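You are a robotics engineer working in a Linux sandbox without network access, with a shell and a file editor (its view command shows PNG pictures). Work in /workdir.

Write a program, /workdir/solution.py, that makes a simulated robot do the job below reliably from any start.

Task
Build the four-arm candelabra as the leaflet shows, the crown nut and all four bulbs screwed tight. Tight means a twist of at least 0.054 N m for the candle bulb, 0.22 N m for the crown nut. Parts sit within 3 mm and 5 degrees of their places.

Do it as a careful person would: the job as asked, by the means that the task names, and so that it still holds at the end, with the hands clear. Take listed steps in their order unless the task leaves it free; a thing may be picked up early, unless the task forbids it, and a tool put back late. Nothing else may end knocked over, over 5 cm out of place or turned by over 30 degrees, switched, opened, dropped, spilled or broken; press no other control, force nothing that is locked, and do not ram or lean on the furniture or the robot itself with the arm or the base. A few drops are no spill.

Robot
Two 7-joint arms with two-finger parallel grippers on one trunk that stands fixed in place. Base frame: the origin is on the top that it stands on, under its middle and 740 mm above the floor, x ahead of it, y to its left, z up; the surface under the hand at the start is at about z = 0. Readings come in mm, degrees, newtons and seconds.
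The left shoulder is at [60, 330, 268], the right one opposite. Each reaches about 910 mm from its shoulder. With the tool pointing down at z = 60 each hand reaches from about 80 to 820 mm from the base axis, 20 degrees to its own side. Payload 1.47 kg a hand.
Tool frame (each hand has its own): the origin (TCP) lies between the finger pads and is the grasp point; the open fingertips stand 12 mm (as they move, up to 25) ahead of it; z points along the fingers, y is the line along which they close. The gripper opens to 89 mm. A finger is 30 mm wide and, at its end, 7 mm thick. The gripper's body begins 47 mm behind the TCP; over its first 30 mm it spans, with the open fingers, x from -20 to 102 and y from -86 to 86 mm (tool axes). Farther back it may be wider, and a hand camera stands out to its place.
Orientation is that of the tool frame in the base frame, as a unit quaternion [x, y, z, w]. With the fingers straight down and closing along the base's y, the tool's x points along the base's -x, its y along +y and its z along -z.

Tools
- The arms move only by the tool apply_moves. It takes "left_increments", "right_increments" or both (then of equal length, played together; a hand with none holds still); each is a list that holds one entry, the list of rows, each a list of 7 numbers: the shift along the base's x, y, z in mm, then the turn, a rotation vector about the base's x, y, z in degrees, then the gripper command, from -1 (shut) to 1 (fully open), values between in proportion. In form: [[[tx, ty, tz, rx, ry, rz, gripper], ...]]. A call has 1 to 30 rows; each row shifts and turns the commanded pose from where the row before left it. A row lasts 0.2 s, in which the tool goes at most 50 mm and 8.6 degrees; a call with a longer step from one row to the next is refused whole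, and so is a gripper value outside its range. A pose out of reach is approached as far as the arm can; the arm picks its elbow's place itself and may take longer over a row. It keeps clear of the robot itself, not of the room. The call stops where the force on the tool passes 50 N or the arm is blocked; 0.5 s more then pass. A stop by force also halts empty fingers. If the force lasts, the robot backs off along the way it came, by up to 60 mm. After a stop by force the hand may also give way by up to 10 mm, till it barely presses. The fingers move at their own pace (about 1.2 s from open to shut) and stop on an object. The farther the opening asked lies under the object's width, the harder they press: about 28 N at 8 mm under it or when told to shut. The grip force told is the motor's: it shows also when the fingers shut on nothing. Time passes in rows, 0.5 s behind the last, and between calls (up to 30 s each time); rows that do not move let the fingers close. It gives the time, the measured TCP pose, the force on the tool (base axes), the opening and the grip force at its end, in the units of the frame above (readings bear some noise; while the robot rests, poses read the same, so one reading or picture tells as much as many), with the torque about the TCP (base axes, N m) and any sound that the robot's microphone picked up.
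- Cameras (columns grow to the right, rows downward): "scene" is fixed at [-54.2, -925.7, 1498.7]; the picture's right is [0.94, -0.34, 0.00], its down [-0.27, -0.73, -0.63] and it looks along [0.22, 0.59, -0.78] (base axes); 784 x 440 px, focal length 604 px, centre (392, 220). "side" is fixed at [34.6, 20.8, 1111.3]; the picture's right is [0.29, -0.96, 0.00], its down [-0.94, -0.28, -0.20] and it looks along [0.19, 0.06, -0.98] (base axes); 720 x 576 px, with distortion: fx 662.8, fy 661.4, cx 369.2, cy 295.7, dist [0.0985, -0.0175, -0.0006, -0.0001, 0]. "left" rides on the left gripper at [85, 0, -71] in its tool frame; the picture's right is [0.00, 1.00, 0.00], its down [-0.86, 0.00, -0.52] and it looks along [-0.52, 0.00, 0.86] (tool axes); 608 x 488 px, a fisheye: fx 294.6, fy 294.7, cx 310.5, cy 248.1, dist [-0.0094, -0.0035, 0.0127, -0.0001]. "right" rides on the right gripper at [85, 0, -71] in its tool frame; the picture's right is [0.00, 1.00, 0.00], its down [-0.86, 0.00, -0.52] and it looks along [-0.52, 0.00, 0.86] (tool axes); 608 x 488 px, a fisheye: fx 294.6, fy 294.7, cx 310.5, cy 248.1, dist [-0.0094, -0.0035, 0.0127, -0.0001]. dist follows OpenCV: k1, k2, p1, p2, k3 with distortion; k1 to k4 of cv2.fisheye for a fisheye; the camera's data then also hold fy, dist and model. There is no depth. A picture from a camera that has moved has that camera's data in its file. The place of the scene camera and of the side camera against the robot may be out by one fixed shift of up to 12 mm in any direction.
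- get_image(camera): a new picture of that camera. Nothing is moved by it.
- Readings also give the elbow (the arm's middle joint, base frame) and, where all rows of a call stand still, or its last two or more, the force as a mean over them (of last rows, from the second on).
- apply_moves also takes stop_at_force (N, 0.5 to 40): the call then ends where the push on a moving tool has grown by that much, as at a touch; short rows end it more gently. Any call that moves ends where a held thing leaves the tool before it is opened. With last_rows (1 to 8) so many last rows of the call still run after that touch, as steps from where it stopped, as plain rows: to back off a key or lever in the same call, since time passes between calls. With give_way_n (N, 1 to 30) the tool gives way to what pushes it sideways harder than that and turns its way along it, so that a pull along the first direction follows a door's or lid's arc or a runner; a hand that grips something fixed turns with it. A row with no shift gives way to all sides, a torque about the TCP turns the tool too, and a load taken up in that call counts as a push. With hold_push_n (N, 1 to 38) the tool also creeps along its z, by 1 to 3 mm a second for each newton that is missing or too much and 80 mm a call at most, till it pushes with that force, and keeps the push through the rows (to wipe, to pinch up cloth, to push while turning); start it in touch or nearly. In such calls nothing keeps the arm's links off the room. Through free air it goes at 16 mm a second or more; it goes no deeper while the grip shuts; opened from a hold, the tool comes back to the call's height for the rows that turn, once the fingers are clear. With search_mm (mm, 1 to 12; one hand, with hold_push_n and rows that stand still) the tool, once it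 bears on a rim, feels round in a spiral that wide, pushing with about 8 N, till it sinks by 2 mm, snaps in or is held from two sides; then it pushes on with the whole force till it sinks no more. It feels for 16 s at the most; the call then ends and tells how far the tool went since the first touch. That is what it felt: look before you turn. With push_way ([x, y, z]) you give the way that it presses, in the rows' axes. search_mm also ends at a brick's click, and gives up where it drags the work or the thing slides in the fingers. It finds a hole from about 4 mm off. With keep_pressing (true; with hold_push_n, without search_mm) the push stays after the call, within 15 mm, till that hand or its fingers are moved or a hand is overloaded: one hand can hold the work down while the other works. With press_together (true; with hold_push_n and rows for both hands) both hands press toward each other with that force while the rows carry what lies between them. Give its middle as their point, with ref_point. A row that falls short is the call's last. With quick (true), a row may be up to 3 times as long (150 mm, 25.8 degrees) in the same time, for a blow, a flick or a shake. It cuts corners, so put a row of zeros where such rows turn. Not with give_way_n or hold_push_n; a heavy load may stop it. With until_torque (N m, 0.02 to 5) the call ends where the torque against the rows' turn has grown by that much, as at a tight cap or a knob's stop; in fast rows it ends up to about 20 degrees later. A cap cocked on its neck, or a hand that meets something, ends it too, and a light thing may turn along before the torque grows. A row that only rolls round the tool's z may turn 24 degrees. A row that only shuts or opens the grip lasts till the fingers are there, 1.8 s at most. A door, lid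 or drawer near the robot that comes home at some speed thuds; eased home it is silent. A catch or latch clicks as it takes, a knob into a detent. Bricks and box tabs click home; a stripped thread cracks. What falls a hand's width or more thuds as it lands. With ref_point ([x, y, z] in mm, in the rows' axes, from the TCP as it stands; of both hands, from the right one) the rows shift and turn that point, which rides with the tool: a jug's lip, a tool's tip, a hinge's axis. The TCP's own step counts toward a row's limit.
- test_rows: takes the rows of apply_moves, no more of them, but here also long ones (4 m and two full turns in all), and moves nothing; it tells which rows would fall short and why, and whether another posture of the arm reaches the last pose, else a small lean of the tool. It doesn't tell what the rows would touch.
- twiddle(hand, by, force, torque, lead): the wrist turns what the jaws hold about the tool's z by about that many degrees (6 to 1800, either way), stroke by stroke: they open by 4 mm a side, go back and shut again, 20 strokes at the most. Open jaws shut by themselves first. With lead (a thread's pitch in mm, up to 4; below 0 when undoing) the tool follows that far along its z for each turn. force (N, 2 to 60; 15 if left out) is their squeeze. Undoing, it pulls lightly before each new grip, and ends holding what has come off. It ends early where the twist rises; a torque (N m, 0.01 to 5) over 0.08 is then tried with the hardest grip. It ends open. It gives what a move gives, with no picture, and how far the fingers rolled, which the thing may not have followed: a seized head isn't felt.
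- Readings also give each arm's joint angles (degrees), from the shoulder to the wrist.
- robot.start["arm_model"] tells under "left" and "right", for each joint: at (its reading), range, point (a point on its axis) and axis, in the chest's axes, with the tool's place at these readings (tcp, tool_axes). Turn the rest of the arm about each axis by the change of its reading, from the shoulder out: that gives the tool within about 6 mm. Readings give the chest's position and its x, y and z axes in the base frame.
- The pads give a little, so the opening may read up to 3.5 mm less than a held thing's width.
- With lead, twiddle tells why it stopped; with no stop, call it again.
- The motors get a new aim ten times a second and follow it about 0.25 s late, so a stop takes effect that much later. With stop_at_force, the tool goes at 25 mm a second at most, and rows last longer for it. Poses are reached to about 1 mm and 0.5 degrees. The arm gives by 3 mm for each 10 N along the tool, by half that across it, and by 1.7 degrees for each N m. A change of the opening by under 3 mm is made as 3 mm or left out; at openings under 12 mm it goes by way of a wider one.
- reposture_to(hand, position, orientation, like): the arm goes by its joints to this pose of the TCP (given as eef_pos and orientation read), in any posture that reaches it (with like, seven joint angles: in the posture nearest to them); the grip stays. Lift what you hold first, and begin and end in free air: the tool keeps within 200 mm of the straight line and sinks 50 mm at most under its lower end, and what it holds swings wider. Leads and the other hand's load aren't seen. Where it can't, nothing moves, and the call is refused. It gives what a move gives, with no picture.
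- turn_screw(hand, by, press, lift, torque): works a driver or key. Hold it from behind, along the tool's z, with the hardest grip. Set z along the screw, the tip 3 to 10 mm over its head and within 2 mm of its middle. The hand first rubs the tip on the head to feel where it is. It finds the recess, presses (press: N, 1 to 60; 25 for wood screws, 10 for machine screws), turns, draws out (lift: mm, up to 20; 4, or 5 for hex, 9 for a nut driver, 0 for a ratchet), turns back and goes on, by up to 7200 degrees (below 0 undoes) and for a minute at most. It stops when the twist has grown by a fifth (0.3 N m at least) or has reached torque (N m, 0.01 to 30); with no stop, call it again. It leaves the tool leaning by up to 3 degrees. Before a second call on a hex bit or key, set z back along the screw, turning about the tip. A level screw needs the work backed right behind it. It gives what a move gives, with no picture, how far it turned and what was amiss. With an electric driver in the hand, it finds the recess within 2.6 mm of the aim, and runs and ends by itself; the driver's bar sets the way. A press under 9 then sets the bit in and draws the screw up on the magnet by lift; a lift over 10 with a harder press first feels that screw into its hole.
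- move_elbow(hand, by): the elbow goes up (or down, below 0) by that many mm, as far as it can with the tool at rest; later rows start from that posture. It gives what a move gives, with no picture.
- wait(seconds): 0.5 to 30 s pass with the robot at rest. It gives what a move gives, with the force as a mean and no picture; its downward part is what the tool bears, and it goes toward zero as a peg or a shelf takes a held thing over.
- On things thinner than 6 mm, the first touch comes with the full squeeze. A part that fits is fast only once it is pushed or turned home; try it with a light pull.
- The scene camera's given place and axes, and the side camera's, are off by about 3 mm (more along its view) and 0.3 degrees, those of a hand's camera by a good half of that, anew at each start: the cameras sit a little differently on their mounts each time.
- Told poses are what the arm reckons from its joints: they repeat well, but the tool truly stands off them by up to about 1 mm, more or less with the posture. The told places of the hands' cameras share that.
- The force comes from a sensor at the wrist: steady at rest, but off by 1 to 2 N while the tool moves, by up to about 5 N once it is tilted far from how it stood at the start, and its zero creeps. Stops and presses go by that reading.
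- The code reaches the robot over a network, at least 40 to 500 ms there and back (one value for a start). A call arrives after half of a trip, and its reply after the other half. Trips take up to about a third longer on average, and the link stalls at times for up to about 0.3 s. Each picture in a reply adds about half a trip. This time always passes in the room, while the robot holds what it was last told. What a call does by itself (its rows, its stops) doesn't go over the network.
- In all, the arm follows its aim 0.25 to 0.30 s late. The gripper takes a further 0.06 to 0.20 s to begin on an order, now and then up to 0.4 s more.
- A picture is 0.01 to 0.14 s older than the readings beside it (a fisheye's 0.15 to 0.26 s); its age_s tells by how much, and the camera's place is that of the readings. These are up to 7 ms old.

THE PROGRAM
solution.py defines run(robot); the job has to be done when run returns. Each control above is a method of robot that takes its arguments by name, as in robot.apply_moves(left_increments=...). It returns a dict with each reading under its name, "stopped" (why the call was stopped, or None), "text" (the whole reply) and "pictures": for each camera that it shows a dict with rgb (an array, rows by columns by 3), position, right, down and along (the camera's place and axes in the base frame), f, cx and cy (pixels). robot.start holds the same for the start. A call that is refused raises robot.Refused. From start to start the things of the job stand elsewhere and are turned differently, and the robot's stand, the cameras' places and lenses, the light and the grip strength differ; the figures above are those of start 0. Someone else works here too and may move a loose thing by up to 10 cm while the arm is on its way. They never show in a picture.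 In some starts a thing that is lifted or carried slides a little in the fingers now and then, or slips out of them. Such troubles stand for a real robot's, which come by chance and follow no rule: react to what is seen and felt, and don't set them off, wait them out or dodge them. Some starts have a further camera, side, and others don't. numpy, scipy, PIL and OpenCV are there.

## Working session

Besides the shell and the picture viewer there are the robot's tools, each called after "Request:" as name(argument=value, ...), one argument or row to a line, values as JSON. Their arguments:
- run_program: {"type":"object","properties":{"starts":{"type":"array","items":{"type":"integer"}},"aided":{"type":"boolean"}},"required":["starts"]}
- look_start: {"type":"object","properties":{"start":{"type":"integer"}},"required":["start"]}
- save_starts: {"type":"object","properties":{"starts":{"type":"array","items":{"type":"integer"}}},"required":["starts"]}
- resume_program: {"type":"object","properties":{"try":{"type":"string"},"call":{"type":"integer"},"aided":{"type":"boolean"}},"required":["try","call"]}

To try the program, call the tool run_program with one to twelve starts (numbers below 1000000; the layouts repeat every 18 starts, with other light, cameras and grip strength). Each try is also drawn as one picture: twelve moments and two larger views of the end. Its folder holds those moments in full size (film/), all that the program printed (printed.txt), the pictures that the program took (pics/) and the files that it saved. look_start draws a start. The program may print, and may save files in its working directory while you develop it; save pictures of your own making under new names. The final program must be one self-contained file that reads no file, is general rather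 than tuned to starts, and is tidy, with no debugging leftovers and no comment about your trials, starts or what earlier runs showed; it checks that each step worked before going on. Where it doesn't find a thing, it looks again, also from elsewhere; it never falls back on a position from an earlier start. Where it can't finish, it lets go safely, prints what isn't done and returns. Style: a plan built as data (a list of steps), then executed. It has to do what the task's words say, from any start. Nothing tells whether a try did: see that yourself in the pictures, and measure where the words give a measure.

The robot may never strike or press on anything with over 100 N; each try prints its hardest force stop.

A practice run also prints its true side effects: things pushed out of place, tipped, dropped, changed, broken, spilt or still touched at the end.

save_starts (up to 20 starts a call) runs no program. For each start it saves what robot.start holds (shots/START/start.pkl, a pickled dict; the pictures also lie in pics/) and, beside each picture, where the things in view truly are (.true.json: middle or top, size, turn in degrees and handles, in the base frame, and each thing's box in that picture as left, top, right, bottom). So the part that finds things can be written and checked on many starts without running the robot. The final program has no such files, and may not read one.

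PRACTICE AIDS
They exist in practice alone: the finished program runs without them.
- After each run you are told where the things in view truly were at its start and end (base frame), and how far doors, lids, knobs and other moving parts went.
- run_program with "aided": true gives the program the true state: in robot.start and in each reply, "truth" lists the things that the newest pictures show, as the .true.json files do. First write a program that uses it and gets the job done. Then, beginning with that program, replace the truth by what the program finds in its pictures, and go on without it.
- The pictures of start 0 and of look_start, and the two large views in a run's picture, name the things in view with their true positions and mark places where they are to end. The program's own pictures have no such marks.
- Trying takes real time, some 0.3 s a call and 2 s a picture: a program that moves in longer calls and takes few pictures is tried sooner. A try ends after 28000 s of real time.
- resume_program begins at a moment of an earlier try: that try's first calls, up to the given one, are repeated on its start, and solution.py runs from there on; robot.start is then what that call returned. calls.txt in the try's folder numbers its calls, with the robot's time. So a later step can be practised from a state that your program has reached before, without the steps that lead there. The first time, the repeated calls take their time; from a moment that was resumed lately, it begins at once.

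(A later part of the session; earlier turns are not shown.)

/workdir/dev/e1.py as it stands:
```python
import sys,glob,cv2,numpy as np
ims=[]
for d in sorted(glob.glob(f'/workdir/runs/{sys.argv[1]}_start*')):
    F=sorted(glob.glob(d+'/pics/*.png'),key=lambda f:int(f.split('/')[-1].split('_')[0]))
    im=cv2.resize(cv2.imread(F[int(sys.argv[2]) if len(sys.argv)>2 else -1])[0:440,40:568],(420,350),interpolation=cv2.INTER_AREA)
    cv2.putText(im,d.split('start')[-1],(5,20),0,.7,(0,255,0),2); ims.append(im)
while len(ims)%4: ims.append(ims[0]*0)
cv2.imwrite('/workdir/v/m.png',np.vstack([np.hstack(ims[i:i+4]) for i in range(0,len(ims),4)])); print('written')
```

Request:
run_program(
  starts=[68203,451823,713618,732033,40784,283263,624485,396930,581118,360391,533541,768293],
)

```text
start 68203: the program ran to its end; ended at 1911 s after 1028 calls; force stops 0; side effects: none; picture: runs/057_start68203/film.png
truly, at the start (base frame, mm): candelabra stand middle [334.0, -14.0, 55.0], turned -31.0 degrees; candelabra arm middle [417.0, 390.0, 54.0], turned 163.0 degrees; enamel drip cup middle [150.0, 274.0, 7.0], turned -103.0 degrees; candle sleeve middle [281.0, -159.0, 19.0], turned -70.0 degrees; candelabra arm middle [400.0, 332.0, 54.0], turned 163.0 degrees; enamel drip cup middle [248.0, 369.0, 7.0], turned -80.0 degrees; candle sleeve middle [200.0, -222.0, 19.0], turned -103.0 degrees; candelabra arm middle [382.0, 275.0, 54.0], turned 163.0 degrees; enamel drip cup middle [164.0, 139.0, 7.0], turned -113.0 degrees; candle sleeve middle [242.0, -283.0, 19.0], turned -82.0 degrees; candelabra arm middle [365.0, 217.0, 54.0], turned 163.0 degrees; enamel drip cup middle [239.0, 184.0, 7.0], turned -84.0 degrees; candle sleeve middle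 [344.0, -341.0, 19.0], turned -72.0 degrees; candle bulb middle [441.0, -207.0, 51.0], turned 80.0 degrees; candle bulb middle [430.0, -266.0, 51.0], turned 80.0 degrees; candle bulb middle [420.0, -325.0, 51.0], turned 80.0 degrees
truly, at the end (base frame, mm): candelabra stand middle [333.0, -15.0, 55.0], turned -31.0 degrees; candelabra arm middle [392.0, -50.0, 104.0], turned -32.0 degrees; enamel drip cup middle [241.0, 42.0, 111.0], turned -105.0 degrees; candle sleeve middle [391.0, 78.0, 127.0], turned 48.0 degrees; candelabra arm middle [275.0, 21.0, 104.0], turned 149.0 degrees; enamel drip cup middle [391.0, 78.0, 111.0], turned -82.0 degrees; candle sleeve middle [240.0, 42.0, 127.0], turned -60.0 degrees; candelabra arm middle [369.0, 44.0, 104.0], turned 59.0 degrees; enamel drip cup middle [427.0, -72.0, 111.0], turned 140.0 degrees; candle sleeve middle [277.0, -109.0, 127.0], turned -41.0 degrees; candelabra arm middle [298.0, -74.0, 104.0], turned -121.0 degrees; enamel drip cup middle [278.0, -109.0, 111.0], turned -131.0 degrees; candle sleeve middle [426.0, -72.0, 127.0], turned -29.0 degrees; candle bulb middle [277.0, -109.0, 172.0], turned -27.0 degrees; candle bulb middle [390.0, 78.0, 172.0], turned -117.0 degrees; candle bulb middle [426.0, -72.0, 172.0], turned 4.0 degrees
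set on drip cup 2: the fingers did not close on the part
The candelabra is built.

start 451823: the program ran to its end; ended at 1828 s after 945 calls; force stops 0; side effects: none; picture: runs/057_start451823/film.png
truly, at the start (base frame, mm): candelabra stand middle [309.0, 9.0, 55.0], turned -30.0 degrees; candelabra arm middle [398.0, 414.0, 54.0], turned -175.0 degrees; enamel drip cup middle [177.0, 432.0, 7.0], turned -86.0 degrees; candle sleeve middle [323.0, -220.0, 19.0], turned -94.0 degrees; candelabra arm middle [404.0, 354.0, 54.0], turned -175.0 degrees; enamel drip cup middle [175.0, 278.0, 7.0], turned -80.0 degrees; candle sleeve middle [274.0, -275.0, 19.0], turned -73.0 degrees; candelabra arm middle [409.0, 295.0, 54.0], turned -175.0 degrees; enamel drip cup middle [323.0, 154.0, 7.0], turned -106.0 degrees; candle sleeve middle [236.0, -335.0, 19.0], turned -86.0 degrees; candelabra arm middle [415.0, 235.0, 54.0], turned -175.0 degrees; enamel drip cup middle [164.0, 130.0, 7.0], turned -102.0 degrees; candle sleeve middle [230.0, -406.0, 19.0], turned -53.0 degrees; candle bulb middle [465.0, -158.0, 51.0], turned 70.0 degrees; candle bulb middle [444.0, -214.0, 51.0], turned 70.0 degrees; candle bulb middle [423.0, -271.0, 51.0], turned 70.0 degrees
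truly, at the end (base frame, mm): candelabra stand middle [309.0, 8.0, 55.0], turned -30.0 degrees; candelabra arm middle [369.0, -26.0, 104.0], turned -30.0 degrees; enamel drip cup middle [215.0, 62.0, 111.0], turned -157.0 degrees; candle sleeve middle [404.0, -46.0, 127.0], turned 162.0 degrees; candelabra arm middle [344.0, 68.0, 104.0], turned 60.0 degrees; enamel drip cup middle [255.0, -86.0, 111.0], turned -113.0 degrees; candle sleeve middle [364.0, 102.0, 127.0], turned -60.0 degrees; candelabra arm middle [275.0, -51.0, 104.0], turned -120.0 degrees; enamel drip cup middle [404.0, -45.0, 111.0], turned 59.0 degrees; candle sleeve middle [215.0, 62.0, 127.0], turned -59.0 degrees; candelabra arm middle [250.0, 42.0, 104.0], turned 150.0 degrees; enamel drip cup middle [364.0, 103.0, 111.0], turned 5.0 degrees; candle sleeve middle [255.0, -87.0, 127.0], turned 52.0 degrees; candle bulb middle [364.0, 103.0, 172.0], turned -140.0 degrees; candle bulb middle [404.0, -46.0, 173.0], turned -126.0 degrees; candle bulb middle [214.0, 63.0, 172.0], turned 40.0 degrees
The candelabra is built.

start 713618: the program ran to its end; ended at 2273 s after 1325 calls; force stops 0; side effects: none; picture: runs/057_start713618/film.png
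truly, at the start (base frame, mm): candelabra stand middle [343.0, 72.0, 55.0], turned -19.0 degrees; candelabra arm middle [414.0, 443.0, 54.0], turned -179.0 degrees; enamel drip cup middle [151.0, 388.0, 7.0], turned -128.0 degrees; candle sleeve middle [311.0, -69.0, 19.0], turned -114.0 degrees; candelabra arm middle [416.0, 383.0, 54.0], turned -179.0 degrees; enamel drip cup middle [239.0, 420.0, 7.0], turned -109.0 degrees; candle sleeve middle [296.0, -171.0, 19.0], turned -84.0 degrees; candelabra arm middle [417.0, 323.0, 54.0], turned -179.0 degrees; enamel drip cup middle [184.0, 307.0, 7.0], turned -91.0 degrees; candle sleeve middle [306.0, -224.0, 19.0], turned -125.0 degrees; candelabra arm middle [418.0, 263.0, 54.0], turned -179.0 degrees; enamel drip cup middle [135.0, 169.0, 7.0], turned -86.0 degrees; candle sleeve middle [232.0, -316.0, 19.0], turned -76.0 degrees; candle bulb middle [405.0, -112.0, 51.0], turned 102.0 degrees; candle bulb middle [417.0, -170.0, 51.0], turned 102.0 degrees; candle bulb middle [430.0, -229.0, 51.0], turned 102.0 degrees
truly, at the end (base frame, mm): candelabra stand middle [343.0, 72.0, 55.0], turned -19.0 degrees; candelabra arm middle [407.0, 50.0, 104.0], turned -19.0 degrees; enamel drip cup middle [308.0, -32.0, 111.0], turned 151.0 degrees; candle sleeve middle [307.0, -32.0, 127.0], turned 19.0 degrees; candelabra arm middle [278.0, 94.0, 104.0], turned 161.0 degrees; enamel drip cup middle [378.0, 175.0, 111.0], turned 172.0 degrees; candle sleeve middle [378.0, 175.0, 127.0], turned -29.0 degrees; candelabra arm middle [320.0, 7.0, 104.0], turned -109.0 degrees; enamel drip cup middle [239.0, 107.0, 111.0], turned -80.0 degrees; candle sleeve middle [445.0, 37.0, 127.0], turned 37.0 degrees; candelabra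 arm middle [365.0, 137.0, 104.0], turned 71.0 degrees; enamel drip cup middle [445.0, 37.0, 111.0], turned -104.0 degrees; candle sleeve middle [239.0, 107.0, 127.0], turned -34.0 degrees; candle bulb middle [446.0, 36.0, 172.0], turned -22.0 degrees; candle bulb middle [307.0, -31.0, 173.0], turned -8.0 degrees; candle bulb middle [378.0, 175.0, 172.0], turned -96.0 degrees
set on the crown nut: the crown nut is not where it was
set on the crown nut: the crown nut did not go in
set on the crown nut: the crown nut did not go in
The candelabra is built.

start 732033: the program ran to its end; ended at 1768 s after 939 calls; force stops 0; side effects: none; picture: runs/057_start732033/film.png
truly, at the start (base frame, mm): candelabra stand middle [322.0, 23.0, 55.0], turned -49.0 degrees; candelabra arm middle [339.0, 391.0, 54.0], turned -173.0 degrees; enamel drip cup middle [76.0, 451.0, 7.0], turned -113.0 degrees; candle sleeve middle [268.0, -126.0, 19.0], turned -73.0 degrees; candelabra arm middle [346.0, 332.0, 54.0], turned -173.0 degrees; enamel drip cup middle [222.0, 419.0, 7.0], turned -74.0 degrees; candle sleeve middle [214.0, -168.0, 19.0], turned -96.0 degrees; candelabra arm middle [353.0, 272.0, 54.0], turned -173.0 degrees; enamel drip cup middle [96.0, 227.0, 7.0], turned -120.0 degrees; candle sleeve middle [253.0, -288.0, 19.0], turned -84.0 degrees; candelabra arm middle [360.0, 213.0, 54.0], turned -173.0 degrees; enamel drip cup middle [184.0, 210.0, 7.0], turned -99.0 degrees; candle sleeve middle [240.0, -366.0, 19.0], turned -95.0 degrees; candle bulb middle [354.0, -146.0, 51.0], turned 92.0 degrees; candle bulb middle [356.0, -206.0, 51.0], turned 92.0 degrees; candle bulb middle [359.0, -266.0, 51.0], turned 92.0 degrees
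truly, at the end (base frame, mm): candelabra stand middle [322.0, 23.0, 55.0], turned -49.0 degrees; candelabra arm middle [276.0, 75.0, 104.0], turned 131.0 degrees; enamel drip cup middle [240.0, -49.0, 111.0], turned -126.0 degrees; candle sleeve middle [404.0, 95.0, 127.0], turned -77.0 degrees; candelabra arm middle [367.0, -28.0, 104.0], turned -49.0 degrees; enamel drip cup middle [250.0, 105.0, 111.0], turned -78.0 degrees; candle sleeve middle [240.0, -48.0, 127.0], turned -12.0 degrees; candelabra arm middle [373.0, 69.0, 104.0], turned 41.0 degrees; enamel drip cup middle [394.0, -59.0, 111.0], turned 145.0 degrees; candle sleeve middle [393.0, -59.0, 127.0], turned -151.0 degrees; candelabra arm middle [270.0, -22.0, 104.0], turned -139.0 degrees; enamel drip cup middle [404.0, 95.0, 111.0], turned 152.0 degrees; candle sleeve middle [249.0, 105.0, 127.0], turned -22.0 degrees; candle bulb middle [239.0, -49.0, 172.0], turned 29.0 degrees; candle bulb middle [393.0, -59.0, 172.0], turned 13.0 degrees; candle bulb middle [404.0, 95.0, 172.0], turned -62.0 degrees
The candelabra is built.

start 40784: the program ran to its end; ended at 1912 s after 1038 calls; force stops 0; side effects: none; picture: runs/057_start40784/film.png
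truly, at the start (base frame, mm): candelabra stand middle [379.0, 181.0, 55.0], turned -115.0 degrees; candelabra arm middle [712.0, 446.0, 54.0], turned 132.0 degrees; enamel drip cup middle [502.0, 594.0, 7.0], turned -170.0 degrees; candle sleeve middle [242.0, 96.0, 19.0], turned -169.0 degrees; candelabra arm middle [667.0, 406.0, 54.0], turned 132.0 degrees; enamel drip cup middle [440.0, 478.0, 7.0], turned -139.0 degrees; candle sleeve middle [187.0, 11.0, 19.0], turned -135.0 degrees; candelabra arm middle [623.0, 366.0, 54.0], turned 132.0 degrees; enamel drip cup middle [376.0, 439.0, 7.0], turned -150.0 degrees; candle sleeve middle [103.0, 53.0, 19.0], turned -127.0 degrees; candelabra arm middle [578.0, 326.0, 54.0], turned 132.0 degrees; enamel drip cup middle [428.0, 336.0, 7.0], turned -153.0 degrees; candle sleeve middle [78.0, -83.0, 19.0], turned -125.0 degrees; candle bulb middle [311.0, 8.0, 51.0], turned 61.0 degrees; candle bulb middle [282.0, -44.0, 51.0], turned 61.0 degrees; candle bulb middle [253.0, -97.0, 51.0], turned 61.0 degrees
truly, at the end (base frame, mm): candelabra stand middle [378.0, 181.0, 55.0], turned -115.0 degrees; candelabra arm middle [440.0, 152.0, 104.0], turned -25.0 degrees; enamel drip cup middle [332.0, 82.0, 111.0], turned -135.0 degrees; candle sleeve middle [476.0, 135.0, 127.0], turned -88.0 degrees; candelabra arm middle [316.0, 210.0, 104.0], turned 155.0 degrees; enamel drip cup middle [425.0, 280.0, 111.0], turned -109.0 degrees; candle sleeve middle [425.0, 279.0, 127.0], turned -26.0 degrees; candelabra arm middle [408.0, 243.0, 104.0], turned 65.0 degrees; enamel drip cup middle [477.0, 135.0, 111.0], turned -162.0 degrees; candle sleeve middle [331.0, 83.0, 127.0], turned -121.0 degrees; candelabra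 arm middle [349.0, 119.0, 104.0], turned -116.0 degrees; enamel drip cup middle [280.0, 227.0, 111.0], turned 47.0 degrees; candle sleeve middle [279.0, 227.0, 127.0], turned 60.0 degrees; candle bulb middle [331.0, 83.0, 172.0], turned -24.0 degrees; candle bulb middle [477.0, 135.0, 172.0], turned 140.0 degrees; candle bulb middle [425.0, 280.0, 173.0], turned 126.0 degrees
set on sleeve 1: the fingers did not close on the part
The candelabra is built.

start 283263: the program ran to its end; ended at 2131 s after 1138 calls; force stops 0; side effects: none; picture: runs/057_start283263/film.png
truly, at the start (base frame, mm): candelabra stand middle [363.0, 103.0, 55.0], turned -60.0 degrees; candelabra arm middle [398.0, 431.0, 54.0], turned 172.0 degrees; enamel drip cup middle [172.0, 453.0, 7.0], turned -121.0 degrees; candle sleeve middle [264.0, -113.0, 19.0], turned -64.0 degrees; candelabra arm middle [389.0, 372.0, 54.0], turned 172.0 degrees; enamel drip cup middle [248.0, 443.0, 7.0], turned -89.0 degrees; candle sleeve middle [337.0, -134.0, 19.0], turned -103.0 degrees; candelabra arm middle [380.0, 312.0, 54.0], turned 172.0 degrees; enamel drip cup middle [202.0, 345.0, 7.0], turned -107.0 degrees; candle sleeve middle [226.0, -255.0, 19.0], turned -123.0 degrees; candelabra arm middle [372.0, 253.0, 54.0], turned 172.0 degrees; enamel drip cup middle [128.0, 165.0, 7.0], turned -116.0 degrees; candle sleeve middle [304.0, -301.0, 19.0], turned -103.0 degrees; candle bulb middle [457.0, -60.0, 51.0], turned 78.0 degrees; candle bulb middle [445.0, -118.0, 51.0], turned 78.0 degrees; candle bulb middle [432.0, -177.0, 51.0], turned 78.0 degrees
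truly, at the end (base frame, mm): candelabra stand middle [363.0, 102.0, 55.0], turned -60.0 degrees; candelabra arm middle [423.0, 136.0, 104.0], turned 29.0 degrees; enamel drip cup middle [309.0, 197.0, 111.0], turned 90.0 degrees; candle sleeve middle [458.0, 155.0, 127.0], turned -154.0 degrees; candelabra arm middle [397.0, 43.0, 104.0], turned -60.0 degrees; enamel drip cup middle [458.0, 155.0, 111.0], turned 106.0 degrees; candle sleeve middle [417.0, 7.0, 127.0], turned -104.0 degrees; candelabra arm middle [303.0, 69.0, 104.0], turned -151.0 degrees; enamel drip cup middle [417.0, 8.0, 111.0], turned 163.0 degrees; candle sleeve middle [309.0, 197.0, 127.0], turned -169.0 degrees; candelabra arm middle [329.0, 162.0, 104.0], turned 120.0 degrees; enamel drip cup middle [267.0, 49.0, 111.0], turned -11.0 degrees; candle sleeve middle [268.0, 49.0, 127.0], turned 31.0 degrees; candle bulb middle [268.0, 49.0, 172.0], turned -12.0 degrees; candle bulb middle [417.0, 7.0, 173.0], turned -13.0 degrees; candle bulb middle [458.0, 156.0, 172.0], turned -42.0 degrees
set in arm 3: the arm slipped out of the fingers
set on drip cup 3: the fingers did not close on the part
The candelabra is built.

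start 624485: the program ran to its end; ended at 2011 s after 960 calls; force stops 0; side effects: none; picture: runs/057_start624485/film.png
truly, at the start (base frame, mm): candelabra stand middle [358.0, 116.0, 55.0], turned -23.0 degrees; candelabra arm middle [418.0, 529.0, 54.0], turned 170.0 degrees; enamel drip cup middle [126.0, 446.0, 7.0], turned -109.0 degrees; candle sleeve middle [233.0, -62.0, 19.0], turned -60.0 degrees; candelabra arm middle [407.0, 470.0, 54.0], turned 170.0 degrees; enamel drip cup middle [232.0, 441.0, 7.0], turned -106.0 degrees; candle sleeve middle [362.0, -88.0, 19.0], turned -117.0 degrees; candelabra arm middle [396.0, 411.0, 54.0], turned 170.0 degrees; enamel drip cup middle [152.0, 227.0, 7.0], turned -58.0 degrees; candle sleeve middle [311.0, -195.0, 19.0], turned -112.0 degrees; candelabra arm middle [385.0, 352.0, 54.0], turned 170.0 degrees; enamel drip cup middle [265.0, 297.0, 7.0], turned -66.0 degrees; candle sleeve middle [294.0, -251.0, 19.0], turned -69.0 degrees; candle bulb middle [452.0, -105.0, 51.0], turned 92.0 degrees; candle bulb middle [454.0, -165.0, 51.0], turned 92.0 degrees; candle bulb middle [456.0, -225.0, 51.0], turned 92.0 degrees
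truly, at the end (base frame, mm): candelabra stand middle [358.0, 116.0, 55.0], turned -22.0 degrees; candelabra arm middle [421.0, 90.0, 104.0], turned -23.0 degrees; enamel drip cup middle [316.0, 15.0, 111.0], turned -86.0 degrees; candle sleeve middle [316.0, 15.0, 127.0], turned 173.0 degrees; candelabra arm middle [331.0, 53.0, 104.0], turned -112.0 degrees; enamel drip cup middle [399.0, 217.0, 111.0], turned 81.0 degrees; candle sleeve middle [458.0, 75.0, 127.0], turned -81.0 degrees; candelabra arm middle [384.0, 180.0, 104.0], turned 67.0 degrees; enamel drip cup middle [257.0, 158.0, 111.0], turned 39.0 degrees; candle sleeve middle [399.0, 217.0, 127.0], turned -105.0 degrees; candelabra arm middle [294.0, 142.0, 104.0], turned 158.0 degrees; enamel drip cup middle [458.0, 74.0, 111.0], turned 77.0 degrees; candle sleeve middle [257.0, 158.0, 127.0], turned -107.0 degrees; candle bulb middle [316.0, 15.0, 172.0], turned 9.0 degrees; candle bulb middle [400.0, 217.0, 172.0], turned -95.0 degrees; candle bulb middle [257.0, 158.0, 173.0], turned 55.0 degrees
The candelabra is built.

start 396930: the program ran to its end; ended at 2286 s after 1221 calls; force stops 0; side effects: none; picture: runs/057_start396930/film.png
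truly, at the start (base frame, mm): candelabra stand middle [307.0, -8.0, 55.0], turned -55.0 degrees; candelabra arm middle [366.0, 369.0, 54.0], turned -177.0 degrees; enamel drip cup middle [234.0, 456.0, 7.0], turned -65.0 degrees; candle sleeve middle [264.0, -188.0, 19.0], turned -99.0 degrees; candelabra arm middle [368.0, 309.0, 54.0], turned -178.0 degrees; enamel drip cup middle [197.0, 340.0, 7.0], turned -110.0 degrees; candle sleeve middle [301.0, -267.0, 19.0], turned -104.0 degrees; candelabra arm middle [371.0, 249.0, 54.0], turned -178.0 degrees; enamel drip cup middle [143.0, 203.0, 7.0], turned -57.0 degrees; candle sleeve middle [347.0, -322.0, 19.0], turned -74.0 degrees; candelabra arm middle [374.0, 189.0, 54.0], turned -178.0 degrees; enamel drip cup middle [226.0, 177.0, 7.0], turned -83.0 degrees; candle sleeve middle [292.0, -375.0, 19.0], turned -90.0 degrees; candle bulb middle [440.0, -175.0, 51.0], turned 90.0 degrees; candle bulb middle [440.0, -235.0, 51.0], turned 90.0 degrees; candle bulb middle [440.0, -295.0, 51.0], turned 90.0 degrees
truly, at the end (base frame, mm): candelabra stand middle [307.0, -8.0, 55.0], turned -55.0 degrees; candelabra arm middle [347.0, -63.0, 104.0], turned -55.0 degrees; enamel drip cup middle [244.0, 81.0, 111.0], turned 76.0 degrees; candle sleeve middle [396.0, 56.0, 127.0], turned -80.0 degrees; candelabra arm middle [363.0, 32.0, 104.0], turned 35.0 degrees; enamel drip cup middle [370.0, -97.0, 111.0], turned 134.0 degrees; candle sleeve middle [370.0, -97.0, 127.0], turned 112.0 degrees; candelabra arm middle [267.0, 48.0, 104.0], turned 125.0 degrees; enamel drip cup middle [218.0, -71.0, 111.0], turned -7.0 degrees; candle sleeve middle [218.0, -70.0, 127.0], turned 155.0 degrees; candelabra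 arm middle [251.0, -47.0, 104.0], turned -145.0 degrees; enamel drip cup middle [396.0, 56.0, 111.0], turned -92.0 degrees; candle sleeve middle [244.0, 81.0, 127.0], turned 171.0 degrees; candle bulb middle [244.0, 81.0, 173.0], turned 35.0 degrees; candle bulb middle [396.0, 56.0, 172.0], turned -130.0 degrees; candle bulb middle [370.0, -97.0, 172.0], turned -10.0 degrees
set in arm 1: the arm has moved between the fingers
set on the crown nut: the crown nut did not go in
The candelabra is built.

start 581118: the program ran to its end; ended at 2152 s after 912 calls; force stops 0; side effects: none; picture: runs/057_start581118/film.png
truly, at the start (base frame, mm): candelabra stand middle [357.0, 87.0, 55.0], turned -67.0 degrees; candelabra arm middle [404.0, 420.0, 54.0], turned 169.0 degrees; enamel drip cup middle [146.0, 408.0, 7.0], turned -108.0 degrees; candle sleeve middle [376.0, -59.0, 19.0], turned -77.0 degrees; candelabra arm middle [393.0, 362.0, 54.0], turned 169.0 degrees; enamel drip cup middle [251.0, 457.0, 7.0], turned -111.0 degrees; candle sleeve middle [307.0, -84.0, 19.0], turned -119.0 degrees; candelabra arm middle [381.0, 303.0, 54.0], turned 169.0 degrees; enamel drip cup middle [242.0, 377.0, 7.0], turned -91.0 degrees; candle sleeve middle [394.0, -125.0, 19.0], turned -105.0 degrees; candelabra arm middle [370.0, 244.0, 54.0], turned 169.0 degrees; enamel drip cup middle [239.0, 233.0, 7.0], turned -110.0 degrees; candle sleeve middle [364.0, -278.0, 19.0], turned -102.0 degrees; candle bulb middle [459.0, -141.0, 51.0], turned 94.0 degrees; candle bulb middle [463.0, -200.0, 51.0], turned 94.0 degrees; candle bulb middle [467.0, -260.0, 51.0], turned 94.0 degrees
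truly, at the end (base frame, mm): candelabra stand middle [357.0, 87.0, 55.0], turned -67.0 degrees; candelabra arm middle [384.0, 24.0, 104.0], turned -67.0 degrees; enamel drip cup middle [400.0, -13.0, 111.0], turned 20.0 degrees; candle sleeve middle [457.0, 129.0, 127.0], turned 40.0 degrees; candelabra arm middle [420.0, 114.0, 104.0], turned 23.0 degrees; enamel drip cup middle [315.0, 187.0, 111.0], turned 47.0 degrees; candle sleeve middle [257.0, 44.0, 127.0], turned 142.0 degrees; candelabra arm middle [294.0, 59.0, 104.0], turned -157.0 degrees; enamel drip cup middle [257.0, 44.0, 111.0], turned 158.0 degrees; candle sleeve middle [314.0, 187.0, 127.0], turned -7.0 degrees; candelabra arm middle [330.0, 150.0, 104.0], turned 113.0 degrees; enamel drip cup middle [458.0, 129.0, 111.0], turned -72.0 degrees; candle sleeve middle [401.0, -13.0, 127.0], turned -154.0 degrees; candle bulb middle [400.0, -14.0, 172.0], turned 11.0 degrees; candle bulb middle [314.0, 187.0, 172.0], turned -18.0 degrees; candle bulb middle [257.0, 44.0, 172.0], turned 27.0 degrees
The candelabra is built.

start 360391: the program ran to its end; ended at 2109 s after 949 calls; force stops 0; side effects: none; picture: runs/057_start360391/film.png
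truly, at the start (base frame, mm): candelabra stand middle [255.0, 23.0, 55.0], turned -34.0 degrees; candelabra arm middle [326.0, 395.0, 54.0], turned -179.0 degrees; enamel drip cup middle [199.0, 462.0, 7.0], turned -94.0 degrees; candle sleeve middle [179.0, -146.0, 19.0], turned -63.0 degrees; candelabra arm middle [327.0, 335.0, 54.0], turned -179.0 degrees; enamel drip cup middle [175.0, 383.0, 7.0], turned -121.0 degrees; candle sleeve middle [265.0, -173.0, 19.0], turned -80.0 degrees; candelabra arm middle [328.0, 275.0, 54.0], turned -179.0 degrees; enamel drip cup middle [113.0, 209.0, 7.0], turned -78.0 degrees; candle sleeve middle [291.0, -275.0, 19.0], turned -110.0 degrees; candelabra arm middle [328.0, 215.0, 54.0], turned -179.0 degrees; enamel drip cup middle [188.0, 193.0, 7.0], turned -82.0 degrees; candle sleeve middle [192.0, -340.0, 19.0], turned -86.0 degrees; candle bulb middle [387.0, -151.0, 51.0], turned 95.0 degrees; candle bulb middle [393.0, -211.0, 51.0], turned 95.0 degrees; candle bulb middle [398.0, -271.0, 51.0], turned 95.0 degrees
truly, at the end (base frame, mm): candelabra stand middle [255.0, 23.0, 55.0], turned -34.0 degrees; candelabra arm middle [312.0, -16.0, 104.0], turned -34.0 degrees; enamel drip cup middle [165.0, 85.0, 111.0], turned 112.0 degrees; candle sleeve middle [345.0, -38.0, 127.0], turned 25.0 degrees; candelabra arm middle [199.0, 62.0, 104.0], turned 145.0 degrees; enamel drip cup middle [193.0, -67.0, 111.0], turned 174.0 degrees; candle sleeve middle [194.0, -67.0, 127.0], turned -130.0 degrees; candelabra arm middle [294.0, 80.0, 104.0], turned 55.0 degrees; enamel drip cup middle [317.0, 113.0, 111.0], turned 8.0 degrees; candle sleeve middle [317.0, 113.0, 127.0], turned -10.0 degrees; candelabra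 arm middle [216.0, -34.0, 104.0], turned -125.0 degrees; enamel drip cup middle [345.0, -39.0, 111.0], turned -11.0 degrees; candle sleeve middle [165.0, 85.0, 127.0], turned -62.0 degrees; candle bulb middle [317.0, 113.0, 172.0], turned 16.0 degrees; candle bulb middle [165.0, 85.0, 172.0], turned -31.0 degrees; candle bulb middle [345.0, -38.0, 173.0], turned 1.0 degrees
The candelabra is built.

start 533541: the program ran to its end; ended at 1838 s after 917 calls; force stops 0; side effects: none; picture: runs/057_start533541/film.png
truly, at the start (base frame, mm): candelabra stand middle [297.0, 37.0, 55.0], turned -38.0 degrees; candelabra arm middle [358.0, 375.0, 54.0], turned -179.0 degrees; enamel drip cup middle [112.0, 423.0, 7.0], turned -65.0 degrees; candle sleeve middle [261.0, -160.0, 19.0], turned -68.0 degrees; candelabra arm middle [359.0, 315.0, 54.0], turned -179.0 degrees; enamel drip cup middle [209.0, 393.0, 7.0], turned -119.0 degrees; candle sleeve middle [235.0, -245.0, 19.0], turned -112.0 degrees; candelabra arm middle [361.0, 255.0, 54.0], turned -179.0 degrees; enamel drip cup middle [98.0, 177.0, 7.0], turned -94.0 degrees; candle sleeve middle [171.0, -285.0, 19.0], turned -92.0 degrees; candelabra arm middle [362.0, 195.0, 54.0], turned -179.0 degrees; enamel drip cup middle [239.0, 196.0, 7.0], turned -71.0 degrees; candle sleeve middle [255.0, -362.0, 19.0], turned -72.0 degrees; candle bulb middle [415.0, -141.0, 51.0], turned 67.0 degrees; candle bulb middle [392.0, -196.0, 51.0], turned 67.0 degrees; candle bulb middle [369.0, -252.0, 51.0], turned 67.0 degrees
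truly, at the end (base frame, mm): candelabra stand middle [297.0, 37.0, 55.0], turned -38.0 degrees; candelabra arm middle [351.0, -5.0, 104.0], turned -38.0 degrees; enamel drip cup middle [211.0, 105.0, 111.0], turned -148.0 degrees; candle sleeve middle [229.0, -48.0, 127.0], turned 135.0 degrees; candelabra arm middle [243.0, 80.0, 104.0], turned 142.0 degrees; enamel drip cup middle [229.0, -49.0, 111.0], turned 22.0 degrees; candle sleeve middle [383.0, -29.0, 127.0], turned 141.0 degrees; candelabra arm middle [255.0, -16.0, 104.0], turned -128.0 degrees; enamel drip cup middle [364.0, 123.0, 111.0], turned -147.0 degrees; candle sleeve middle [211.0, 105.0, 127.0], turned -79.0 degrees; candelabra arm middle [339.0, 92.0, 104.0], turned 52.0 degrees; enamel drip cup middle [383.0, -30.0, 111.0], turned 112.0 degrees; candle sleeve middle [365.0, 123.0, 127.0], turned 100.0 degrees; candle bulb middle [364.0, 123.0, 173.0], turned -16.0 degrees; candle bulb middle [383.0, -30.0, 172.0], turned 0.0 degrees; candle bulb middle [211.0, 105.0, 173.0], turned 164.0 degrees
The candelabra is built.

start 768293: the program ran to its end; ended at 1694 s after 913 calls; force stops 0; side effects: none; picture: runs/057_start768293/film.png
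truly, at the start (base frame, mm): candelabra stand middle [315.0, 22.0, 55.0], turned -76.0 degrees; candelabra arm middle [411.0, 369.0, 54.0], turned -175.0 degrees; enamel drip cup middle [162.0, 410.0, 7.0], turned -53.0 degrees; candle sleeve middle [319.0, -100.0, 19.0], turned -60.0 degrees; candelabra arm middle [416.0, 310.0, 54.0], turned -175.0 degrees; enamel drip cup middle [146.0, 209.0, 7.0], turned -62.0 degrees; candle sleeve middle [273.0, -299.0, 19.0], turned -92.0 degrees; candelabra arm middle [421.0, 250.0, 54.0], turned -175.0 degrees; enamel drip cup middle [257.0, 257.0, 7.0], turned -85.0 degrees; candle sleeve middle [220.0, -325.0, 19.0], turned -87.0 degrees; candelabra arm middle [426.0, 190.0, 54.0], turned -175.0 degrees; enamel drip cup middle [247.0, 170.0, 7.0], turned -108.0 degrees; candle sleeve middle [328.0, -299.0, 19.0], turned -84.0 degrees; candle bulb middle [442.0, -156.0, 51.0], turned 77.0 degrees; candle bulb middle [428.0, -215.0, 51.0], turned 77.0 degrees; candle bulb middle [415.0, -273.0, 51.0], turned 77.0 degrees
truly, at the end (base frame, mm): candelabra stand middle [314.0, 22.0, 55.0], turned -76.0 degrees; candelabra arm middle [331.0, -44.0, 104.0], turned -76.0 degrees; enamel drip cup middle [342.0, -83.0, 111.0], turned -173.0 degrees; candle sleeve middle [208.0, -4.0, 127.0], turned 119.0 degrees; candelabra arm middle [297.0, 89.0, 104.0], turned 104.0 degrees; enamel drip cup middle [208.0, -4.0, 111.0], turned 162.0 degrees; candle sleeve middle [421.0, 50.0, 127.0], turned 57.0 degrees; candelabra arm middle [381.0, 40.0, 104.0], turned 14.0 degrees; enamel drip cup middle [420.0, 49.0, 111.0], turned -56.0 degrees; candle sleeve middle [287.0, 129.0, 127.0], turned -57.0 degrees; candelabra arm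 middle [248.0, 6.0, 104.0], turned -166.0 degrees; enamel drip cup middle [288.0, 128.0, 111.0], turned -109.0 degrees; candle sleeve middle [342.0, -83.0, 127.0], turned -146.0 degrees; candle bulb middle [420.0, 50.0, 173.0], turned 152.0 degrees; candle bulb middle [208.0, -4.0, 172.0], turned 17.0 degrees; candle bulb middle [341.0, -83.0, 173.0], turned 151.0 degrees
The candelabra is built.
```

```bash
cd /workdir/dev && cat > e57.py <<'E'
import numpy as np
D={
68203:((333,-15,-31),[(241,42),(391,78),(391,78),(240,42),(427,-72),(277,-109),(278,-109),(426,-72),(277,-109),(390,78),(426,-72)]),
451823:((309,8,-30),[(215,62),(404,-46),(255,-86),(364,102),(404,-45),(215,62),(364,103),(255,-87),(364,103),(404,-46),(214,63)]),
713618:((343,72,-19),[(308,-32),(307,-32),(378,175),(378,175),(239,107),(445,37),(445,37),(239,107),(446,36),(307,-31),(378,175)]),
732033:((322,23,-49),[(240,-49),(404,95),(250,105),(240,-48),(394,-59),(393,-59),(404,95),(249,105),(239,-49),(393,-59),(404,95)]),
40784:((378,181,-115),[(332,82),(476,135),(425,280),(425,279),(477,135),(331,83),(280,227),(279,227),(331,83),(477,135),(425,280)]),
283263:((363,102,-60),[(309,197),(458,155),(458,155),(417,7),(417,8),(309,197),(267,49),(268,49),(268,49),(417,7),(458,156)]),
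624485:((358,116,-22),[(316,15),(316,15),(399,217),(458,75),(257,158),(399,217),(458,74),(257,158),(316,15),(400,217),(257,158)]),
396930:((307,-8,-55),[(244,81),(396,56),(370,-97),(370,-97),(218,-71),(218,-70),(396,56),(244,81),(244,81),(396,56),(370,-97)]),
581118:((357,87,-67),[(400,-13),(457,129),(315,187),(257,44),(257,44),(314,187),(458,129),(401,-13),(400,-14),(314,187),(257,44)]),
360391:((255,23,-34),[(165,85),(345,-38),(193,-67),(194,-67),(317,113),(317,113),(345,-39),(165,85),(317,113),(165,85),(345,-38)]),
533541:((297,37,-38),[(211,105),(229,-48),(229,-49),(383,-29),(364,123),(211,105),(383,-30),(365,123),(364,123),(383,-30),(211,105)]),
768293:((314,22,-76),[(342,-83),(208,-4),(208,-4),(421,50),(420,49),(287,129),(288,128),(342,-83),(420,50),(208,-4),(341,-83)]),
}
allm=[];res=[]
for s,((x,y,t),P) in D.items():
    P=np.array(P,float)
    a0=np.radians(t+90*np.arange(4)); U=np.c_[np.cos(a0),np.sin(a0)]; V=np.c_[-U[:,1],U[:,0]]
    H0=[x,y]+109*U; d=np.array([np.linalg.norm(H0-p,axis=1) for p in P]); idx=d.argmin(1)
    M=np.array([P[idx==k].mean(0) for k in range(4)])
    rad=((M-[x,y])*U).sum(1); c=np.array([x,y])+((rad-rad.mean())[:,None]*U).sum(0)/2
    ang=np.degrees(((M-c)*V).sum(1)/109); allm.append(ang.mean()); res+=list(ang-ang.mean())
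    print(s,'worst offset %.1f mm'%d.min(1).max(),np.round(ang,2))
print('bias %.2f +- %.2f, sd of means %.2f, sd within %.2f'%(np.mean(allm),np.std(allm)/12**.5,np.std(allm),np.std(res)*(4/3)**.5))
E
python3 e57.py; python3 e1.py 057 && cp ../v/m.png ../v/m057.png; cmp ../solution.py ../runs/057_start713618/solution.py && echo same
grep -n twiddle ../runs/057_start713618/calls.txt ../runs/057_start396930/calls.txt
```

```text
68203 worst offset 1.9 mm [-0.46 -0.62 -0.59  0.18]
451823 worst offset 1.6 mm [ 0.37 -0.09  0.23  0.19]
713618 worst offset 1.2 mm [ 0.17 -0.15  0.18  0.4 ]
732033 worst offset 1.5 mm [0.03 0.08 0.47 0.24]
40784 worst offset 1.2 mm [-0.43 -0.11 -0.43  0.08]
283263 worst offset 2.2 mm [-0.27 -0.77 -0.42 -0.85]
624485 worst offset 1.6 mm [-0.47 -0.55 -0.65 -0.29]
396930 worst offset 1.5 mm [0.07 0.72 0.52 0.08]
581118 worst offset 1.4 mm [ 0.34 -0.17  0.12  0.12]
360391 worst offset 1.1 mm [-0.35 -0.66 -0.49 -0.25]
533541 worst offset 1.3 mm [ 0.22 -0.27 -0.34 -0.28]
768293 worst offset 2.0 mm [0.57 0.28 0.16 0.09]
bias -0.08 +- 0.09, sd of means 0.32, sd within 0.25
written
same
../runs/057_start713618/calls.txt:784:784 1020.2 s twiddle
../runs/057_start713618/calls.txt:785:785 1082.5 s twiddle
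../runs/057_start713618/calls.txt:786:786 1107.7 s twiddle
../runs/057_start713618/calls.txt:787:787 1120.2 s twiddle
../runs/057_start713618/calls.txt:1123:1123 1696.2 s twiddle
../runs/057_start713618/calls.txt:1181:1181 1862.9 s twiddle
../runs/057_start713618/calls.txt:1236:1236 2026.6 s twiddle
../runs/057_start713618/calls.txt:1291:1291 2200.0 s twiddle
../runs/057_start396930/calls.txt:686:686 974.8 s twiddle
../runs/057_start396930/calls.txt:687:687 1037.5 s twiddle
../runs/057_start396930/calls.txt:688:688 1063.6 s twiddle
../runs/057_start396930/calls.txt:689:689 1076.2 s twiddle
../runs/057_start396930/calls.txt:1020:1020 1693.0 s twiddle
../runs/057_start396930/calls.txt:1076:1076 1865.6 s twiddle
../runs/057_start396930/calls.txt:1128:1128 2029.8 s twiddle
../runs/057_start396930/calls.txt:1188:1188 2210.4 s twiddle
```

View /workdir/runs/057_start713618/film.png

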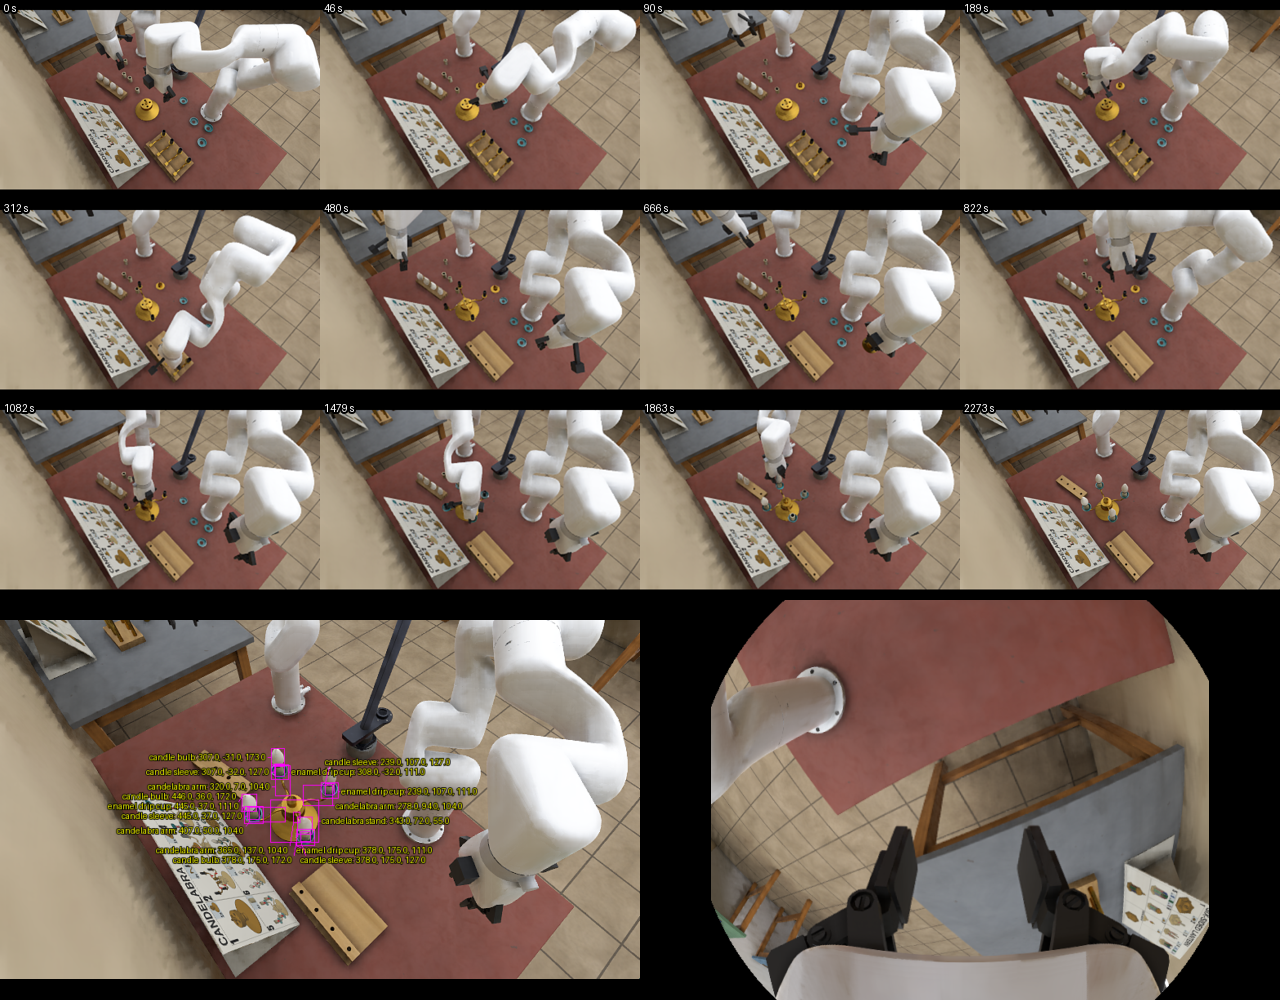

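View /workdir/v/m057.png

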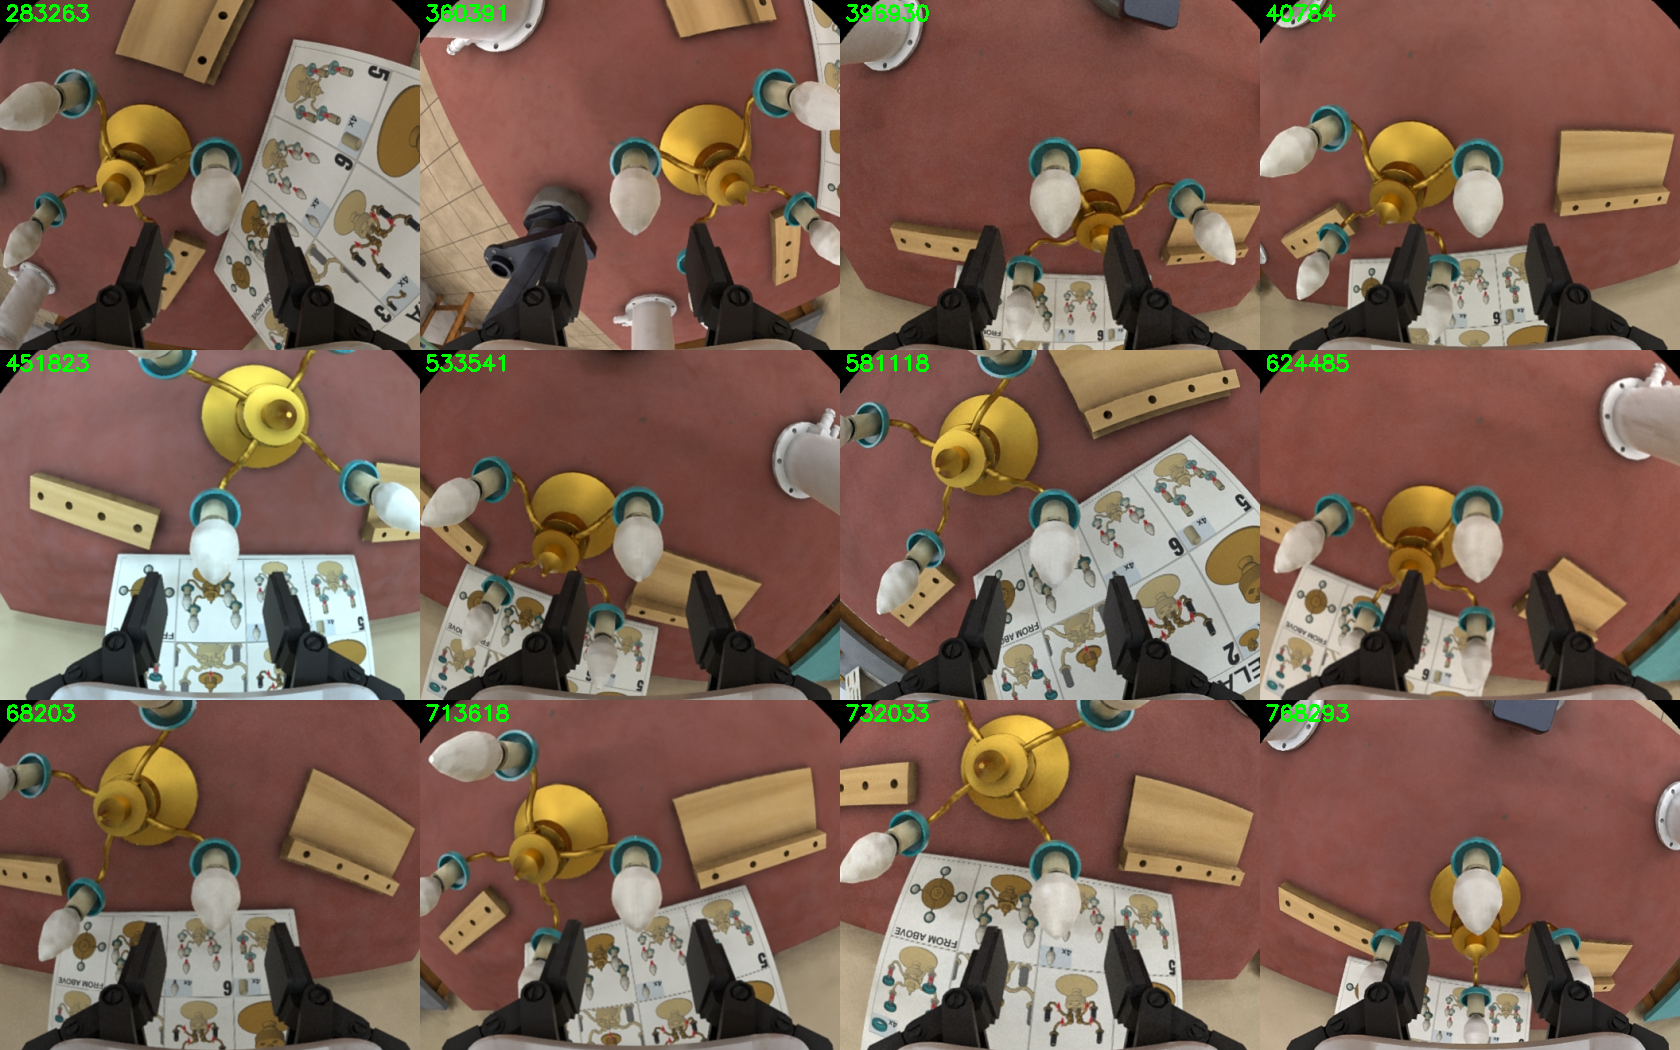

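```bash
cd /workdir && grep -c "nut did not go in" runs/0[3-5]*_start*/printed.txt | grep -v ":0"; ls -d runs/0[3-5]*_start* | wc -l; echo; awk '$2>480 && $2<1030 && $4!="test_rows"{print $1,$2,$4}' runs/057_start713618/calls.txt | grep -n "get_image\|reposture" | awk '{printf "%s ", $0"|"}' | cut -c1-2500; echo; ls runs/057_start713618/pics | grep png | sed -n '1,200p' | tr '\n' ' ' | cut -c1-2500
```

```text
runs/046_start976355/printed.txt:1
runs/057_start396930/printed.txt:1
runs/057_start713618/printed.txt:2
172

1:421 480.2 reposture_to| 2:422 481.2 reposture_to| 4:425 483.6 get_image| 5:427 485.0 reposture_to| 6:428 486.2 reposture_to| 8:431 487.7 get_image| 10:434 489.9 reposture_to| 11:435 490.9 reposture_to| 12:436 492.0 reposture_to| 14:439 493.5 get_image| 16:442 514.4 reposture_to| 17:443 515.6 reposture_to| 18:444 516.8 reposture_to| 19:445 518.0 reposture_to| 20:446 519.1 reposture_to| 21:447 520.3 reposture_to| 24:453 525.0 reposture_to| 25:454 526.2 reposture_to| 26:455 527.4 reposture_to| 27:456 528.6 reposture_to| 28:457 529.9 reposture_to| 29:458 531.1 reposture_to| 30:459 532.3 reposture_to| 32:462 534.7 get_image| 34:464 536.6 get_image| 38:468 547.8 get_image| 40:471 551.0 reposture_to| 41:472 553.0 reposture_to| 43:475 555.4 get_image| 45:477 558.2 get_image| 87:520 628.4 reposture_to| 88:521 629.6 reposture_to| 89:522 630.8 reposture_to| 90:523 632.0 reposture_to| 91:524 633.1 reposture_to| 93:528 636.7 reposture_to| 94:529 638.8 reposture_to| 95:530 640.5 reposture_to| 97:533 642.1 get_image| 98:535 643.2 reposture_to| 99:536 644.3 reposture_to| 100:537 645.6 reposture_to| 101:538 646.8 reposture_to| 103:541 648.3 get_image| 104:543 649.5 reposture_to| 105:544 651.1 reposture_to| 106:545 652.8 reposture_to| 108:548 654.3 get_image| 109:550 655.4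 reposture_to| 110:551 656.6 reposture_to| 111:552 658.4 reposture_to| 112:553 660.6 reposture_to| 114:556 662.1 get_image| 115:558 663.3 reposture_to| 116:559 665.0 reposture_to| 117:560 666.4 reposture_to| 119:563 668.0 get_image| 120:565 669.1 reposture_to| 121:566 670.1 reposture_to| 122:567 671.1 reposture_to| 123:568 672.4 reposture_to| 125:571 673.9 get_image| 126:573 676.2 reposture_to| 127:574 677.4 reposture_to| 128:575 679.3 reposture_to| 129:576 680.7 reposture_to| 130:577 681.9 reposture_to| 131:578 683.3 reposture_to| 132:579 685.3 reposture_to| 134:583 688.0 reposture_to| 135:584 689.2 reposture_to| 136:585 690.4 reposture_to| 137:586 691.7 reposture_to| 138:587 692.9 reposture_to| 139:588 694.0 reposture_to| 141:591 696.2 get_image| 143:593 699.0 get_image| 180:631 760.6 reposture_to| 181:632 761.8 reposture_to| 182:633 763.2 reposture_to| 192:645 784.1 reposture_to| 193:646 785.3 reposture_to| 194:647 786.5 reposture_to| 195:648 787.9 reposture_to| 196:649 789.1 reposture_to| 197:650 790.2 reposture_to| 198:651 791.3 reposture_to| 199:652 792.4 reposture_to| 200:653 793.6 reposture_to| 201:654 794.6 reposture_to| 203:657 796.2 get_image| 204:659 798.2 reposture_to| 205:660 799.3 repostur

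000_left.png 000_right.png 000_scene.png 000_side.png 027_left.png 035_left.png 041_left.png 050_left.png 058_left.png 066_left.png 084_right.png 092_right.png 099_right.png 1002_left.png 1009_left.png 1011_left.png 1015_left.png 1023_left.png 1025_left.png 1036_left.png 1057_right.png 1059_right.png 1063_right.png 1071_right.png 1073_right.png 107_right.png 1081_right.png 1090_right.png 1092_right.png 1096_right.png 1104_right.png 1106_right.png 1116_right.png 1125_right.png 1127_right.png 1132_right.png 1141_right.png 1143_right.png 1156_right.png 1165_right.png 1167_right.png 116_right.png 1171_right.png 1180_right.png 1182_right.png 1213_right.png 1225_right.png 1227_right.png 1232_right.png 1241_right.png 1243_right.png 124_right.png 1272_right.png 1282_right.png 1284_right.png 1288_right.png 1297_right.png 1299_right.png 1329_right.png 1341_right.png 1343_right.png 1347_right.png 134_right.png 1355_right.png 1357_right.png 1385_right.png 143_right.png 151_right.png 157_right.png 167_right.png 190_left.png 198_left.png 207_left.png 214_left.png 223_left.png 232_left.png 234_left.png 239_left.png 246_left.png 248_left.png 255_left.png 265_left.png 268_left.png 272_left.png 282_left.png 284_left.png 292_left.png 303_left.png 306_left.png 310_left.png 320_left.png 322_left.png 331_left.png 342_left.png 344_left.png 349_left.png 357_left.png 359_left.png 366_left.png 376_left.png 379_left.png 393_left.png 401_left.png 408_left.png 415_left.png 421_left.png 429_left.png 447_right.png 455_right.png 461_right.png 469_right.png 475_right.png 483_right.png 507_left.png 509_left.png 514_left.png 521_left.png 523_left.png 582_right.png 590_right.png 597_right.png 605_right.png 613_right.png 621_right.png 641_left.png 643_left.png 710_left.png 717_left.png 723_left.png 731_left.png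 737_left.png 746_left.png 766_right.png 773_right.png 779_right.png 788_right.png 794_right.png 802_right.png 810_right.png 812_right.png 817_right.png 825_right.png 827_right.png 849_right.png 874_left.png 876_left.png 880_left.png 887_left.png 889_left.png 896_left.png 908_left.png 910_left.png 914_left.png 922_left.png 924_left.png 931_left.png 940_left.png 942_left.png 947_left.png 955_left.png 957_left.png 964_left.png 975_left.png 977_left.png 981_left.png 993_left.png 995_left.png 
```

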